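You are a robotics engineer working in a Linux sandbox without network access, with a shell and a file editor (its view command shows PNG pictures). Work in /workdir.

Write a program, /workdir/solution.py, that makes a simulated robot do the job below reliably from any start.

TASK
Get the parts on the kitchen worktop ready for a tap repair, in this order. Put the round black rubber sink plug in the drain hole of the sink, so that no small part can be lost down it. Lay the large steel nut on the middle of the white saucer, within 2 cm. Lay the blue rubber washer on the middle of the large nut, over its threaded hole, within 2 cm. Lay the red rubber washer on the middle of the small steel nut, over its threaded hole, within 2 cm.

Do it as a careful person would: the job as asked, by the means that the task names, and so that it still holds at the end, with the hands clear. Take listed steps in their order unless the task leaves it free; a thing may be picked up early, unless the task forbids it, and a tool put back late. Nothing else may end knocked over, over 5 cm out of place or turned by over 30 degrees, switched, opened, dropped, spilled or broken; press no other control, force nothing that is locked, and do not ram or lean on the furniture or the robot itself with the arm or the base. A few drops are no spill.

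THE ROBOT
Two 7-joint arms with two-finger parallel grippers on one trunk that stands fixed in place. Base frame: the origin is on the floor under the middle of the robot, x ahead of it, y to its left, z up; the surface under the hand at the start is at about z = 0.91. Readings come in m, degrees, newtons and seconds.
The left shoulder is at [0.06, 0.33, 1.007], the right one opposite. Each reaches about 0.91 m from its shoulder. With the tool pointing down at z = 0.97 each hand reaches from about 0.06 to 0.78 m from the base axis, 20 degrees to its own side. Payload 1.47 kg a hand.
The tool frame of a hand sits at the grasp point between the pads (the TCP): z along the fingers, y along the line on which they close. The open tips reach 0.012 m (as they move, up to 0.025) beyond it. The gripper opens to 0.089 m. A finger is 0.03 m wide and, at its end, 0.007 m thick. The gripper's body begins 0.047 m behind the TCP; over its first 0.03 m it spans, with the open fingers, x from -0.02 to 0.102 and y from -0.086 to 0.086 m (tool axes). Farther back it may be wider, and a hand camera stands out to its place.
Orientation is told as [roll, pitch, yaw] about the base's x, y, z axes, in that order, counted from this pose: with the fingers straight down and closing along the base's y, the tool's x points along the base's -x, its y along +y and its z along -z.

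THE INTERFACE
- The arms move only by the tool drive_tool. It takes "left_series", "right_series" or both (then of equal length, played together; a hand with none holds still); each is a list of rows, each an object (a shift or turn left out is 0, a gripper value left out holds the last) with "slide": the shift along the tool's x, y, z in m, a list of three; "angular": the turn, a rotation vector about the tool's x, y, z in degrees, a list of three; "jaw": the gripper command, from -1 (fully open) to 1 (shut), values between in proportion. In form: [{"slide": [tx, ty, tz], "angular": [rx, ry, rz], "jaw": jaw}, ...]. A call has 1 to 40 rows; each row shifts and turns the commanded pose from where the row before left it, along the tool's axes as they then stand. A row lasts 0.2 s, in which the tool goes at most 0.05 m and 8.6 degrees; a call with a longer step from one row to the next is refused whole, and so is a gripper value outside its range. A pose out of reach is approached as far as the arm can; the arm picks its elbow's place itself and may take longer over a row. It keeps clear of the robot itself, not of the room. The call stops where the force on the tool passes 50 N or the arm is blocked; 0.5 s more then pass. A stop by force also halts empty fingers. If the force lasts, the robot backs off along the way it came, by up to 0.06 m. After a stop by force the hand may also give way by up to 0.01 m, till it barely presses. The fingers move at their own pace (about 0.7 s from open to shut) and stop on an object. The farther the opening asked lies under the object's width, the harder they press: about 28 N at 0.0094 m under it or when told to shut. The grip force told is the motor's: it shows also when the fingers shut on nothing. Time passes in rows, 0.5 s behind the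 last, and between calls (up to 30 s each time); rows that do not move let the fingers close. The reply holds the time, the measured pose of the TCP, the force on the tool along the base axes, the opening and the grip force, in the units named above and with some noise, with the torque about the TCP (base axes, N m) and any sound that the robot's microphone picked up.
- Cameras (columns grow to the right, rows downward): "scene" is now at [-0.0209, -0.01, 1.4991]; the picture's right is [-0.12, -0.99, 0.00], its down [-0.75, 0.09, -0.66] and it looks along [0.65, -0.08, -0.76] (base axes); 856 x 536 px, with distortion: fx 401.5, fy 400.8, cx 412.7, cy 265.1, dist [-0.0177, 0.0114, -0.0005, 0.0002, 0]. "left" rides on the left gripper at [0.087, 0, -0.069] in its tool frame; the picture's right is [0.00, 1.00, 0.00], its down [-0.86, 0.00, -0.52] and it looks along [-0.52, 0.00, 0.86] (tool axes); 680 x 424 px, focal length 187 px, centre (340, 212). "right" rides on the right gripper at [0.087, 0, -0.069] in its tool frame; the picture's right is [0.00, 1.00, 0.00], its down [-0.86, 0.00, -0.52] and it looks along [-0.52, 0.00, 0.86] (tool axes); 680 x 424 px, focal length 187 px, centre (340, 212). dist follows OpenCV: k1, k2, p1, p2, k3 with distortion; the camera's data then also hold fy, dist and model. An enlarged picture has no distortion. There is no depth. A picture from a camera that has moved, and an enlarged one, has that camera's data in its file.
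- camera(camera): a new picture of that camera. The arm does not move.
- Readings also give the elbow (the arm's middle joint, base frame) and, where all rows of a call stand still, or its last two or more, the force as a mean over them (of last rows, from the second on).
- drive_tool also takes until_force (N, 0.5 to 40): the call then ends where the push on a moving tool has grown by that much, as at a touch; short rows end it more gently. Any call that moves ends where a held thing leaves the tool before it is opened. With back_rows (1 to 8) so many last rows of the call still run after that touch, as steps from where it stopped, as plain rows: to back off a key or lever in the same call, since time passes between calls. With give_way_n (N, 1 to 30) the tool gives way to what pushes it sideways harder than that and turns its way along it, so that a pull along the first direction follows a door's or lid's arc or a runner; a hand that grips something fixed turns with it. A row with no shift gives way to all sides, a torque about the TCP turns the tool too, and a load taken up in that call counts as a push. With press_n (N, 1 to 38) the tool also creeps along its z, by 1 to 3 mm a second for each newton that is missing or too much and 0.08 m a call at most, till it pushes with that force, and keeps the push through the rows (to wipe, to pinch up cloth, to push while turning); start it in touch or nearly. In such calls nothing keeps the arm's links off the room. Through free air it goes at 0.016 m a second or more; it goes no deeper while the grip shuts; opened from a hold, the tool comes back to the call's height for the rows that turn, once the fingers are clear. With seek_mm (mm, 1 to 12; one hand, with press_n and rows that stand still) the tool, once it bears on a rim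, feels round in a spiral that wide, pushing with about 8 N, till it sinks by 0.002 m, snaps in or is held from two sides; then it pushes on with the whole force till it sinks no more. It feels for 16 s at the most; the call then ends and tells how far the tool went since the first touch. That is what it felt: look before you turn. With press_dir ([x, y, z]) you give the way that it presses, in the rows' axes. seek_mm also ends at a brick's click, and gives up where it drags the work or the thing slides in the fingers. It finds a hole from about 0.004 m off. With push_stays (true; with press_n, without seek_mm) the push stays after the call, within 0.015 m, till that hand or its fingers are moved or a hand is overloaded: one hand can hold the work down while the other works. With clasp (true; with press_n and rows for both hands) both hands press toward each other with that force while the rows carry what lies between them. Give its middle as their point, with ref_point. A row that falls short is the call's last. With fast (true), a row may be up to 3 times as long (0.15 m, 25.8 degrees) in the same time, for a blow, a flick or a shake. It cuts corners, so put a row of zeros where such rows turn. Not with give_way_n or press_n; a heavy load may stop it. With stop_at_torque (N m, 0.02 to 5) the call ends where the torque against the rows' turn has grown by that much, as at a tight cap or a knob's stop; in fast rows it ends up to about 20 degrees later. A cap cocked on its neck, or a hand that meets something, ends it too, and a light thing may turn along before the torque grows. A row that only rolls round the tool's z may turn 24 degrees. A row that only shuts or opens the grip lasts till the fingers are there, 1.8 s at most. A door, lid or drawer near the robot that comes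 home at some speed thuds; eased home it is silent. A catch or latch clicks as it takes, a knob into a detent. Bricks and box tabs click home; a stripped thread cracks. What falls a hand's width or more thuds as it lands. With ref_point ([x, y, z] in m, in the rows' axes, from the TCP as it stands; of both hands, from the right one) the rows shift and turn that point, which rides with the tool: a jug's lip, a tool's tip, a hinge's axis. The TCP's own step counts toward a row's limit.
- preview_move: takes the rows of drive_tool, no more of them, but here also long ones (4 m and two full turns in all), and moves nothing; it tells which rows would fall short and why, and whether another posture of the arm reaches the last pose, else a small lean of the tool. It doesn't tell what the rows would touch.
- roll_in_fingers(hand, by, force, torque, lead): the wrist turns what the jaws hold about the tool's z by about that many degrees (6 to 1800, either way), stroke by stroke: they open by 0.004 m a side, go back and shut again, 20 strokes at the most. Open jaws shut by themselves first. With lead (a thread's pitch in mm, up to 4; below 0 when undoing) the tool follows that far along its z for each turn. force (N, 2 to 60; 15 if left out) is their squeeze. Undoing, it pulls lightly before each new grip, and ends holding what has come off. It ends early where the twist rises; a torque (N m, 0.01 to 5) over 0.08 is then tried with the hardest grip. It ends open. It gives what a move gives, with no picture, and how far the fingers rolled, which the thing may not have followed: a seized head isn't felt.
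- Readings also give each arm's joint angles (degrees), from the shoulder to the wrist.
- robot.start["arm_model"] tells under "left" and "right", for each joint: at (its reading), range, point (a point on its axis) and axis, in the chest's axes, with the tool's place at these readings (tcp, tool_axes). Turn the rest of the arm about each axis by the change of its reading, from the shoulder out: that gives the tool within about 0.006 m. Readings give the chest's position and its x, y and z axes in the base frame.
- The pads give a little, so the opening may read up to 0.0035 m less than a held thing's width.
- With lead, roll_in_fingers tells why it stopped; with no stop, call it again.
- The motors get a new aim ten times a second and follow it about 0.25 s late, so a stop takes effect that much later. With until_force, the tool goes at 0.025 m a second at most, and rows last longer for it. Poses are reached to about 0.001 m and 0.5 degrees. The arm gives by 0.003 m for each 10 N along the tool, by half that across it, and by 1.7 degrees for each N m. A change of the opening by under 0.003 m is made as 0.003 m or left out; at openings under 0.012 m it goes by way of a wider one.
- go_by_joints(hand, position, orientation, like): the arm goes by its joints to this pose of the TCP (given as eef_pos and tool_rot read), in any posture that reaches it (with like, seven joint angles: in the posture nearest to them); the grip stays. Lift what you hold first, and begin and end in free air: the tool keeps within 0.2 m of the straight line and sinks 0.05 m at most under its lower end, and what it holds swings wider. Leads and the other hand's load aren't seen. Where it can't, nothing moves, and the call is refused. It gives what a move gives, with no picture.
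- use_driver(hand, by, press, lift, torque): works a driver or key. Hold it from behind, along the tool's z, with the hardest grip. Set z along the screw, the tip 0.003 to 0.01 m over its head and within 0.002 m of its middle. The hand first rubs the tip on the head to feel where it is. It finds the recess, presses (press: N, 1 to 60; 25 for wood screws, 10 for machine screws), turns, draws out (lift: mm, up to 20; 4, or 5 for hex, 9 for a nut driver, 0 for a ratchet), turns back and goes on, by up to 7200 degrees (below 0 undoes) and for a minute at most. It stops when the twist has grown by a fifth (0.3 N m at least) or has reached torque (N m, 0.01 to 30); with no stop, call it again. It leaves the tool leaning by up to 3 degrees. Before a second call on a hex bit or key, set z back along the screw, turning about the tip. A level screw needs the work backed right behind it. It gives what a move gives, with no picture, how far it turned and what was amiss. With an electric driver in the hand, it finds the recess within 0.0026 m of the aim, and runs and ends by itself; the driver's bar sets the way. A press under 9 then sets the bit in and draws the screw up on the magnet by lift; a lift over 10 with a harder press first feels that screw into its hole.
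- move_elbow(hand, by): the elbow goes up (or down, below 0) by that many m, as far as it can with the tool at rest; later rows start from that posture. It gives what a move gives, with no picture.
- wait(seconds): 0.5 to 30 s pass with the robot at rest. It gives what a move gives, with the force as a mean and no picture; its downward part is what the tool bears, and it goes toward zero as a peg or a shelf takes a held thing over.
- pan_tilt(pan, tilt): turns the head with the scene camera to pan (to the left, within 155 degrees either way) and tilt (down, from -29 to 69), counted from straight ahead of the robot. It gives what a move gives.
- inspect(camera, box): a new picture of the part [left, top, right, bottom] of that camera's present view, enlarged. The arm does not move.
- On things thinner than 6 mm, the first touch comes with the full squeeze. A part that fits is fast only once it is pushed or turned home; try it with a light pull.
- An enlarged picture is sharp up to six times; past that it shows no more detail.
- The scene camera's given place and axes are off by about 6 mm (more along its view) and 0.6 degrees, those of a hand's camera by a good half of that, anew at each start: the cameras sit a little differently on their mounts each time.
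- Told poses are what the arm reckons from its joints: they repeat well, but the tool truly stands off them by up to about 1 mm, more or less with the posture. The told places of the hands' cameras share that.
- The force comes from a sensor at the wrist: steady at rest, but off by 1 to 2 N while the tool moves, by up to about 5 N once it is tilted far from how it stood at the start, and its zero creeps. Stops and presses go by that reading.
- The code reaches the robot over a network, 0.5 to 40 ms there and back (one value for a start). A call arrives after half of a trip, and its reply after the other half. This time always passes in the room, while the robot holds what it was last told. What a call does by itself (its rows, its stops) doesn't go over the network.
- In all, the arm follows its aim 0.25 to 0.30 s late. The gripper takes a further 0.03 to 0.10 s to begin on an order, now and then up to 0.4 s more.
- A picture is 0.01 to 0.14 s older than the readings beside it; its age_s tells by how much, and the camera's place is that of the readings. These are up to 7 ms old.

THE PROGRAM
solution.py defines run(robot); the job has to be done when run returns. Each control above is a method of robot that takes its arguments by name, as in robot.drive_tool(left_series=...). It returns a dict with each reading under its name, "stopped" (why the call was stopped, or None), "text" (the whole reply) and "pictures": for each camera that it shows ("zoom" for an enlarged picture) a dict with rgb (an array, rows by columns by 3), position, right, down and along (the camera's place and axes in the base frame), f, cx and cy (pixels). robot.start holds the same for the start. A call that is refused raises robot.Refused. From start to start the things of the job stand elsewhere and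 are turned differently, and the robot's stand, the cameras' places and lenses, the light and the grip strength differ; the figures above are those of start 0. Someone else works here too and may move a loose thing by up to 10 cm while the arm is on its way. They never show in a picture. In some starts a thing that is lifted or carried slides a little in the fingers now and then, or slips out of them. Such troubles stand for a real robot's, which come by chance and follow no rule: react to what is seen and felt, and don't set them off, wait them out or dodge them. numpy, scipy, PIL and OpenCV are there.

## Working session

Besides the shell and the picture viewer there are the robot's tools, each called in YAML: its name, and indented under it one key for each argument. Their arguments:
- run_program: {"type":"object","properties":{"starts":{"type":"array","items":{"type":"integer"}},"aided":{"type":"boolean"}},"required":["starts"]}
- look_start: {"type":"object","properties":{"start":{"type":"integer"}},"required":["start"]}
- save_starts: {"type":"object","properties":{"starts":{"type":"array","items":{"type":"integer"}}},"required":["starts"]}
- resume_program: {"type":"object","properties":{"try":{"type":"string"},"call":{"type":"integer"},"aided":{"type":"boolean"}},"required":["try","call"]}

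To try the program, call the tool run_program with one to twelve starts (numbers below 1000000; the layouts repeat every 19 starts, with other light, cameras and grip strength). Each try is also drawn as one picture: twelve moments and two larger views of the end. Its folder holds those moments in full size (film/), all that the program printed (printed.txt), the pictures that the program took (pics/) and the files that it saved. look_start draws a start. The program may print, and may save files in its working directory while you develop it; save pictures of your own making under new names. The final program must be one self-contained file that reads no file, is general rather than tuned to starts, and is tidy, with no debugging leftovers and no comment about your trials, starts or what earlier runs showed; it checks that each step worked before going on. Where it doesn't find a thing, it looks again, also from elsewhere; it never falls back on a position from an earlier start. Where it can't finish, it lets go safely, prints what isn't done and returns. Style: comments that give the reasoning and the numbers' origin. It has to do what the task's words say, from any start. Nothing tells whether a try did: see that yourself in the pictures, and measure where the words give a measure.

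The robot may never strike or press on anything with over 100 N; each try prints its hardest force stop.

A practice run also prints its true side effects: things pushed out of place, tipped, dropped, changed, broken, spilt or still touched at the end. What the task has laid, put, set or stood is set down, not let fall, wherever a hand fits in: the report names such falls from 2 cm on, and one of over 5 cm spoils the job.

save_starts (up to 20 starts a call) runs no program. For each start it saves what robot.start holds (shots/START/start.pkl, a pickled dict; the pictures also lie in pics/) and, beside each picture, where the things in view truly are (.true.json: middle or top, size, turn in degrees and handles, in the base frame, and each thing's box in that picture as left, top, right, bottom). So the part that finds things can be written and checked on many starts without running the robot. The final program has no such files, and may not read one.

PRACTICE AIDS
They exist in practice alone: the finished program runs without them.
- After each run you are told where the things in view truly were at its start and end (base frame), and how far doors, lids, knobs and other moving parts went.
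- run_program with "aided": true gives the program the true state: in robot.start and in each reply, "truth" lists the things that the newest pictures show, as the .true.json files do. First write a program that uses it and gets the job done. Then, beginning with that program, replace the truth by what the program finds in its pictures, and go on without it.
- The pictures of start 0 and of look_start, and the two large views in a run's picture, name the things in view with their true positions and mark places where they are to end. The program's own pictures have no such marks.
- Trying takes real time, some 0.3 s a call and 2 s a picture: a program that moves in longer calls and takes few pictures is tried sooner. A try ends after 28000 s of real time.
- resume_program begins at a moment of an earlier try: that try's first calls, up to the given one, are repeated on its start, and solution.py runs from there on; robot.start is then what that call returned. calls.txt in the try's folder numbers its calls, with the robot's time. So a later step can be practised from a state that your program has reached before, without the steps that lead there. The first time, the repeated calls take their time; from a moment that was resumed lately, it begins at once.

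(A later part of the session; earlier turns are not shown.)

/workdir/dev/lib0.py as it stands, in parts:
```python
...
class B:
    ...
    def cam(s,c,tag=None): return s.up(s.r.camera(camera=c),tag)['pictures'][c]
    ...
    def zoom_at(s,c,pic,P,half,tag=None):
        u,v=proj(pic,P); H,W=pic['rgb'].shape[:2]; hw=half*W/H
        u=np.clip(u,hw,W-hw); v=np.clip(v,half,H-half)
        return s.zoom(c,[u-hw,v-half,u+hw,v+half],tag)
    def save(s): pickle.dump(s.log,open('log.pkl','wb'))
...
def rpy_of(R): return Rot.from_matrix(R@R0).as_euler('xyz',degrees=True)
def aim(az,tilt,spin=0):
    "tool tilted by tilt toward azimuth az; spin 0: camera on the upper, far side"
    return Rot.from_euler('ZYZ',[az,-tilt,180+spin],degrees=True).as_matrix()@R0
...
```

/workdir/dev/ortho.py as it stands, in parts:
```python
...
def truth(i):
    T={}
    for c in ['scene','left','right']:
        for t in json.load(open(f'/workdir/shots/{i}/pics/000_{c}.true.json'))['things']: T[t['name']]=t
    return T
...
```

View /workdir/dev/t.png

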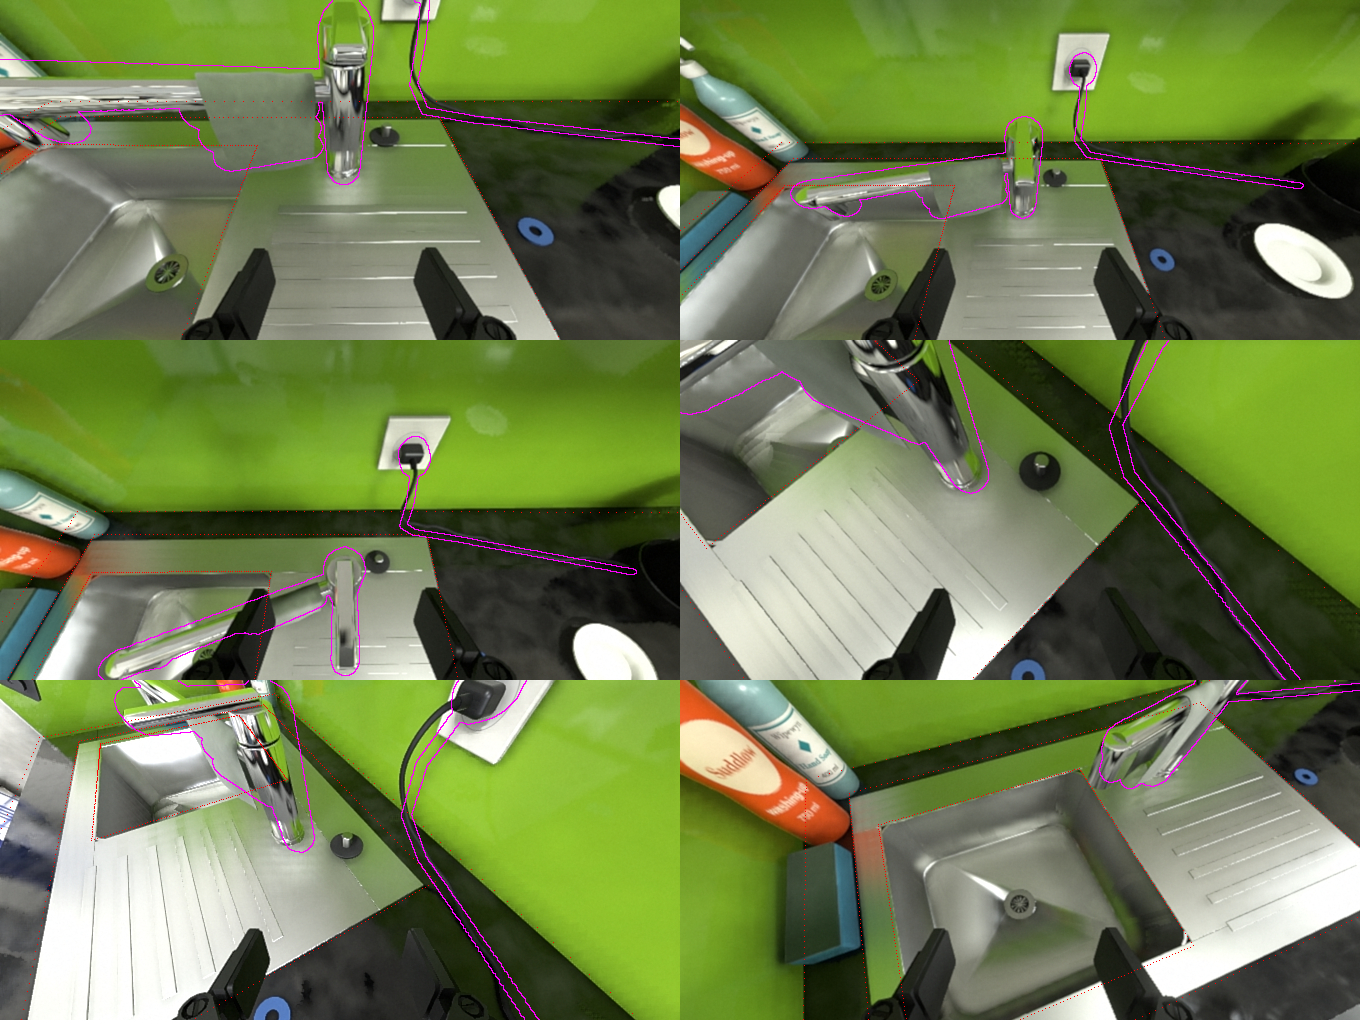

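```bash
cd /workdir; cat dev/lib0.py > solution.py; cat >> solution.py <<'E'
def ext(w): return np.interp(w,[0,.008,.018,.0267,.036,.0448,.058,.0708,.0888],[.0243,.0251,.0251,.025,.0245,.0234,.0214,.0186,.0123])
def run(robot):
    b=B(robot);h='right'
    def go(p,az,**k): return b.go(h,p,rpy_of(aim(az,0,0)).round(2),**k)
    def jaw(w): return b.jaw(h,1-2*w/0.089)
    def T(n): t=b.truth[n];print('   T',n,t['centre'],t['yaw'],t['tilt'],t['size'],t['foot_top_z']);return np.array(t['centre'])
    def look(P,half=55):
        pic=b.cam(h);b.zoom_at(h,pic,P,half)
    if b.st['left_eef_pos'][1]<0.25: b.go('left',[0.35,0.33,1.12])
    go([0.36,-0.33,1.1],180);s=np.sign(b.st[h+'_joint angles'][6]);go([0.36,-0.33,1.1],-s*-90 if 0 else (-90 if s>0 else 90));go([0.38,-0.33,1.05],0)
    b.cam(h)
    for n,d,W,under,lift in(('m sixteen nut','saucer',0.025,0.009,0.003),('trap washer','m sixteen nut',0.035,0.004,0.0003),('hose washer','m ten nut',0.0235,0.004,0.0003)):
      for attempt in range(3):
        P=T(n);bear=np.degrees(np.arctan2(P[1]+0.33,P[0]-0.06))
        azs=bear+np.arange(-80,81,5.)
        if 'nut' in n: azs=np.array([a for a in b.truth[n]['yaw']+np.arange(-360,361,60) if abs(a-bear)<85])
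        def room(a):
            y=np.array([np.sin(np.radians(a)),-np.cos(np.radians(a))])
            return min([0.03]+[np.linalg.norm(P[:2]+k*y*(W/2+0.012)-t['centre'][:2])-t['size'][0]/2 for m,t in b.truth.items() if m!=n and 'size' in t and 'centre' in t for k in(-1,1)])-abs(a-bear)*1e-5
        az=max(azs,key=room)
        jaw(W+0.018);go([P[0],P[1],0.97],az);look(P);Q=T(n)
        if np.linalg.norm(Q-P)>0.003: print('MOVED');continue
        go([P[0],P[1],0.94],az)
        r=go([P[0],P[1],0.925],az,step=0.003,until_force=2.5);z=r[h+'_eef_pos'][2]
        up=z+ext(W-under)-ext(r[h+'_width'])+lift
        go([P[0],P[1],up],az);jaw(W-under);look(P,45);T(n)
        go([P[0],P[1],0.965],az);b.cam(h);T(n);D=T(d)
        a=np.array([np.cos(np.radians(az)),np.sin(np.radians(az)),0])
        go(np.array([D[0],D[1],0.97])-0.015*a,az);look(D,70);Q=T(n);D=T(d)
        if Q[2]<0.925: print('LOST');continue
        p=np.array(b.st[h+'_eef_pos']);p[:2]+=D[:2]-Q[:2];go([p[0],p[1],0.962],az)
        r=go([p[0],p[1],0.93],az,step=0.003,until_force=2.5);b.cam(h);T(n)
        jaw(W+0.012);go([p[0],p[1],0.98],az);look(D,45);T(n);T(d);break
    b.save()
E
```

```text
(no output)
```

run_program:
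  starts: [6]
  aided: true

```text
start 6: the program ran to its end; ended at 51 s after 70 calls; force stops 0; side effects: none; picture: runs/007_start6/film.png
truly, at the start (base frame, m): sink plug middle [0.562, 0.084, 0.925], turned -64.0 degrees; sink outlet top [0.525, 0.345, 0.767], turned -90.0 degrees; m sixteen nut middle [0.453, -0.371, 0.916], turned -59.0 degrees; saucer middle [0.547, -0.244, 0.919], turned -69.0 degrees; trap washer middle [0.307, -0.213, 0.911], turned -79.0 degrees; hose washer middle [0.434, -0.281, 0.911], turned 34.0 degrees; m ten nut middle [0.322, -0.381, 0.914], turned -119.0 degrees; key tag middle [0.354, -0.41, 0.911], turned 0.0 degrees; sponge middle [0.582, 0.6, 0.926]; bottle cap middle [0.715, 0.6, 1.165], turned -48.0 degrees; dishwasher start key middle [0.248, -0.315, 0.815], slid to -0.0 (shut 0.0, open 0.003); washing-up liquid bottle middle [0.715, 0.6, 1.04], turned -48.0 degrees; soap pump middle [0.791, 0.555, 1.125], slid to -0.0 (shut 0.0, open 0.013); hand soap bottle middle [0.798, 0.574, 1.001], turned -20.0 degrees; tap lever middle [0.623, 0.026, 1.064], turned to -0.0 degrees (shut 0.0, open 28.0); dish cloth middle [0.608, 0.105, 0.997], its own corners [[0.633, 0.07, 0.944], [0.598, 0.156, 0.957], [0.579, 0.151, 0.958], [0.611, 0.064, 0.945]], 20% lying open
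truly, at the end (base frame, m): sink plug middle [0.562, 0.084, 0.925], turned -64.0 degrees; sink outlet top [0.525, 0.345, 0.767], turned -90.0 degrees; m sixteen nut middle [0.547, -0.243, 0.921], turned -59.0 degrees; saucer middle [0.547, -0.244, 0.919], turned -69.0 degrees; trap washer middle [0.546, -0.243, 0.929], turned -81.0 degrees; hose washer middle [0.321, -0.381, 0.919], turned 35.0 degrees; m ten nut middle [0.322, -0.381, 0.914], turned -119.0 degrees; key tag middle [0.354, -0.41, 0.911], turned 0.0 degrees; dishwasher start key middle [0.248, -0.315, 0.815], slid to -0.0 (shut 0.0, open 0.003); sponge middle [0.582, 0.6, 0.926]; bottle cap middle [0.715, 0.6, 1.165], turned -48.0 degrees; washing-up liquid bottle middle [0.715, 0.6, 1.04], turned -48.0 degrees; soap pump middle [0.791, 0.555, 1.125], slid to -0.0 (shut 0.0, open 0.013); hand soap bottle middle [0.798, 0.574, 1.001], turned -20.0 degrees; cutlery drawer middle [0.448, -0.74, 0.797], slid to 0.0 (shut 0.0, open 0.42); kettle base middle [0.66, -0.635, 0.921], turned -78.0 degrees
truly, parts that move: dishwasher start key slides from 0 (shut) to 3 (open) mm: -0 at the start, -0 to -0 on the way, -0 at the end; soap pump slides from 0 (shut) to 13 (open) mm: -0 at the start, -0 to -0 on the way, -0 at the end; tap lever turns from 0 (shut) to 28 (open) degrees: -0 at the start, -0 to -0 on the way, -0 at the end; kettle switch turns from 0 (shut) to 14 (open) degrees: 0 at the start, 0 to 0 on the way, 0 at the end; dishwasher door turns from 0 (shut) to 89 (open) degrees: 0 at the start, 0 to 0 on the way, 0 at the end; cutlery drawer slides from 0 (shut) to 420 (open) mm: 0 at the start, 0 to 0 on the way, 0 at the end
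] F [-0.1, 0.0, 0.5] w 0.0408 t 39.4 None []
   T hose washer [0.434, -0.281, 0.911] 34.0 0 [0.024, 0.023, 0.003] [0.91, 0.913]
go right [ 0.434 -0.281  0.94 ] [   0.      0.   -172.54] -> [0.4346, -0.2805, 0.9409] [0.2, 0.0, -172.6] F [0.0, 0.0, 0.3] w 0.0408 t 40.3 None []
go right [ 0.434 -0.281  0.925] [   0.      0.   -172.54] -> [0.4349, -0.2816, 0.9344] [0.1, 0.1, -172.5] F [-0.3, -0.5, 0.7] w 0.0408 t 41.7 stopped in row 4 (right hand): the force on the tool changed by as much as was asked; the commanded pose now lies on the row's line, as far along as the tool got []
go right [ 0.434  -0.281   0.9359] [   0.      0.   -172.54] -> [0.4338, -0.2808, 0.9353] [-0.4, -0.3, -172.5] F [0.1, -0.2, 0.0] w 0.0408 t 42.5 None []
jaw 0.5617977528089888 [0.4339, -0.2809, 0.9356] F [-0.2, -0.5, 1.1] w 0.0236 g 11.1 None
   T hose washer [0.434, -0.281, 0.912] 34.0 2 [0.024, 0.023, 0.003] [0.91, 0.914]
go right [ 0.434 -0.281  0.965] [   0.      0.   -172.54] -> [0.4338, -0.2805, 0.9656] [0.2, 0.1, -172.5] F [0.5, -0.1, -0.1] w 0.0236 t 44.4 None []
   T hose washer [0.434, -0.281, 0.942] 34.0 2 [0.024, 0.023, 0.003] [0.94, 0.944]
   T m ten nut [0.322, -0.381, 0.914] -119.0 0 [0.018, 0.016, 0.008] [0.91, 0.918]
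go right [ 0.3071 -0.3829  0.97  ] [   0.      0.   -172.54] -> [0.3062, -0.383, 0.9695] [0.0, -0.1, -172.6] F [0.2, -0.2, -0.1] w 0.0236 t 46.1 None []
   T hose washer [0.307, -0.383, 0.946] 34.0 2 [0.024, 0.023, 0.003] [0.944, 0.948]
   T m ten nut [0.322, -0.381, 0.914] -119.0 0 [0.018, 0.016, 0.008] [0.91, 0.918]
go right [ 0.3212 -0.381   0.962 ] [   0.      0.   -172.54] -> [0.322, -0.3805, 0.9622] [0.0, -0.1, -172.5] F [-0.2, -0.3, 0.3] w 0.0236 t 47.0 None []
go right [ 0.3212 -0.381   0.93  ] [   0.      0.   -172.54] -> [0.321, -0.3805, 0.9433] [0.0, -0.1, -172.5] F [-0.3, -0.2, 0.8] w 0.0236 t 49.2 stopped in row 8 (right hand): the force on the tool changed by as much as was asked; the commanded pose now lies on the row's line, as far along as the tool got []
   T hose washer [0.321, -0.381, 0.92] 34.0 2 [0.024, 0.023, 0.003] [0.918, 0.922]
jaw 0.20224719101123578 [0.321, -0.3805, 0.9432] F [-0.2, -0.1, 0.2] w 0.0356 g 0.0 None
go right [ 0.3212 -0.381   0.98  ] [   0.      0.   -172.54] -> [0.3211, -0.3809, 0.9803] [0.1, 0.5, -172.5] F [0.2, -0.2, 0.2] w 0.0356 t 50.9 None []
   T hose washer [0.321, -0.381, 0.919] 35.0 0 [0.024, 0.023, 0.003] [0.918, 0.921]
   T m ten nut [0.322, -0.381, 0.914] -119.0 0 [0.018, 0.016, 0.008] [0.91, 0.918]
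```

```bash
cd /workdir; ls; ls dev runs; cat dev/lib0.py
```

```text
dev
pics
runs
shots
solution.py
start0
dev:
caps.py
carve.py
kin.py
lib0.py
m0.png
m1.png
m2.png
m3.png
m4.png
mont.py
moves.pkl
occ.pkl
ortho.py
showocc.py
t.png
tab.py
tab2.py
tile.py
tri.py
x.py

runs:
002_start0
003_start4
004_start4
005_start14
006_start14
007_start6
import numpy as np, pickle, time
from scipy.spatial.transform import Rotation as Rot
R0=np.diag([-1.,1,-1])
def rot(rpy): return Rot.from_euler('xyz',rpy,degrees=True).as_matrix()@R0
class B:
    def __init__(s,robot):
        s.r=robot; s.st=robot.start; s.truth={}; s.log=[]; s.up(robot.start)
    def up(s,rep,tag=None):
        s.st={**s.st,**rep}
        for t in rep.get('truth',[]) or []:
            s.truth[t['name']]=t
        s.log.append((tag,rep))
        return rep
    def pose(s,h): return np.array(s.st[h+'_eef_pos']),rot(s.st[h+'_tool_rot'])
    def rows(s,h,p,R,step=0.04,ang=8,jaw=None):
        p0,Ra=s.pose(h); rv=Rot.from_matrix(Ra.T@R).as_rotvec(degrees=True)
        n=max(1,int(np.ceil(max(np.linalg.norm(p-p0)/step,np.linalg.norm(rv)/ang))))
        rows=[];Rc=Ra
        for i in range(n):
            r={'slide':(Rc.T@(p-p0)/n).tolist(),'angular':(rv/n).tolist()}
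            if jaw is not None: r['jaw']=jaw
            rows.append(r); Rc=Rc@Rot.from_rotvec(rv/n,degrees=True).as_matrix()
        return rows
    def go(s,h,p,rpy=(0,0,0),step=0.04,jaw=None,**kw):
        p=np.array(p,float)
        rep=s.up(s.r.drive_tool(**{h+'_series':s.rows(h,p,rot(rpy),step,jaw=jaw)},**kw))
        print('go',h,p.round(4),rpy,'->',rep[h+'_eef_pos'],rep[h+'_tool_rot'],'F',rep[h+'_force'],'w',rep[h+'_width'],'t',rep['t'],rep['stopped'],list(rep.get('pictures',{})))
        return rep
    def jaw(s,h,j):
        rep=s.up(s.r.drive_tool(**{h+'_series':[{'jaw':j}]}))
        print('jaw',j,rep[h+'_eef_pos'],'F',rep[h+'_force'],'w',rep[h+'_width'],'g',rep[h+'_grip_force'],rep['stopped'])
        return rep
    def cam(s,c,tag=None): return s.up(s.r.camera(camera=c),tag)['pictures'][c]
    def zoom(s,c,box,tag=None): return s.up(s.r.inspect(camera=c,box=[int(b) for b in box]),tag)['pictures']['zoom']
    def zoom_at(s,c,pic,P,half,tag=None):
        u,v=proj(pic,P); H,W=pic['rgb'].shape[:2]; hw=half*W/H
        u=np.clip(u,hw,W-hw); v=np.clip(v,half,H-half)
        return s.zoom(c,[u-hw,v-half,u+hw,v+half],tag)
    def save(s): pickle.dump(s.log,open('log.pkl','wb'))
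def proj(pic,P):
    d=np.array(P)-pic['position']; z=d@pic['along']
    return pic['cx']+pic['f']*(d@pic['right'])/z, pic['cy']+pic.get('fy',pic['f'])*(d@pic['down'])/z
class Arm:
    def __init__(s,m,chest):
        P=np.array(m['point'])+chest;A=np.array(m['axis']);A/=np.linalg.norm(A,axis=1)[:,None];q=np.radians(m['at'])
        tcp=np.array(m['tcp'])+chest;T=np.array(m['tool_axes']).T
        for j in range(6,-1,-1):
            R=Rot.from_rotvec(-A[j]*q[j]).as_matrix()
            P[j+1:]=(P[j+1:]-P[j])@R.T+P[j];A[j+1:]=A[j+1:]@R.T;tcp=R@(tcp-P[j])+P[j];T=R@T
        s.P,s.A,s.tcp,s.T=P,A,tcp,T; s.lim=np.radians(m['range'])
        s.K=np.array([np.cross(np.eye(3),a) for a in A]); s.K2=s.K@s.K
    def fk(s,q):
        q=np.atleast_2d(q);N=len(q);R=np.broadcast_to(np.eye(3),(N,3,3));p=np.broadcast_to(s.P[0],(N,3));Rs=[];ps=[]
        for j in range(7):
            if j: p=p+R@(s.P[j]-s.P[j-1])
            R=R@(np.eye(3)+np.sin(q[:,j])[:,None,None]*s.K[j]+(1-np.cos(q[:,j]))[:,None,None]*s.K2[j]);Rs.append(R);ps.append(p)
        ps.append(p+R@(s.tcp-s.P[6]));Rs.append(R@s.T)
        return np.stack(ps,1),np.stack(Rs,1)
    def ik(s,p,R,q,it=60):
        q=np.atleast_2d(q).copy()
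        for _ in range(it):
            ps,Rs=s.fk(q);ax=np.einsum('njab,jb->nja',Rs[:,:7],s.A)
            J=np.concatenate([np.cross(ax,ps[:,7:]-ps[:,:7]),0.3*ax],2).transpose(0,2,1)
            e=np.hstack([p-ps[:,7],0.3*Rot.from_matrix(R@Rs[:,7].transpose(0,2,1)).as_rotvec()])
            dq=(J.transpose(0,2,1)@np.linalg.solve(J@J.transpose(0,2,1)+1e-4*np.eye(6),e[...,None]))[...,0]
            dq*=np.minimum(1,0.3/np.abs(dq).max(1).clip(1e-9))[:,None]
            q=np.clip(q+dq,s.lim[:,0]+0.05,s.lim[:,1]-0.05)
        return q,np.linalg.norm(e,axis=1)
def rpy_of(R): return Rot.from_matrix(R@R0).as_euler('xyz',degrees=True)
def aim(az,tilt,spin=0):
    "tool tilted by tilt toward azimuth az; spin 0: camera on the upper, far side"
    return Rot.from_euler('ZYZ',[az,-tilt,180+spin],degrees=True).as_matrix()@R0
def gbj(b,h,p,R,seed=None):
    arm=Arm(b.r.start['arm_model'][h],np.array(b.r.start['chest position']))
    q0=np.radians(b.st[h+'_joint angles'])
    q,e=arm.ik(np.array(p),R,q0 if seed is None else np.radians(seed))
    try:
        t0=b.st['t']
        rep=b.up(b.r.go_by_joints(hand=h,position=list(map(float,p)),orientation=rpy_of(R).tolist(),like=np.degrees(q[0]).tolist()))
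        print('gbj',h,p,'e',e.round(4),'want',np.degrees(q[0]).round(1).tolist(),'got',rep[h+'_joint angles'],rep[h+'_eef_pos'],'dt',round(rep['t']-t0,1),rep['stopped'], rep['text'].split('head pan')[1][20:])
    except b.r.Refused as x: print('refused',p,np.degrees(q[0]).round(1),e,x)
```

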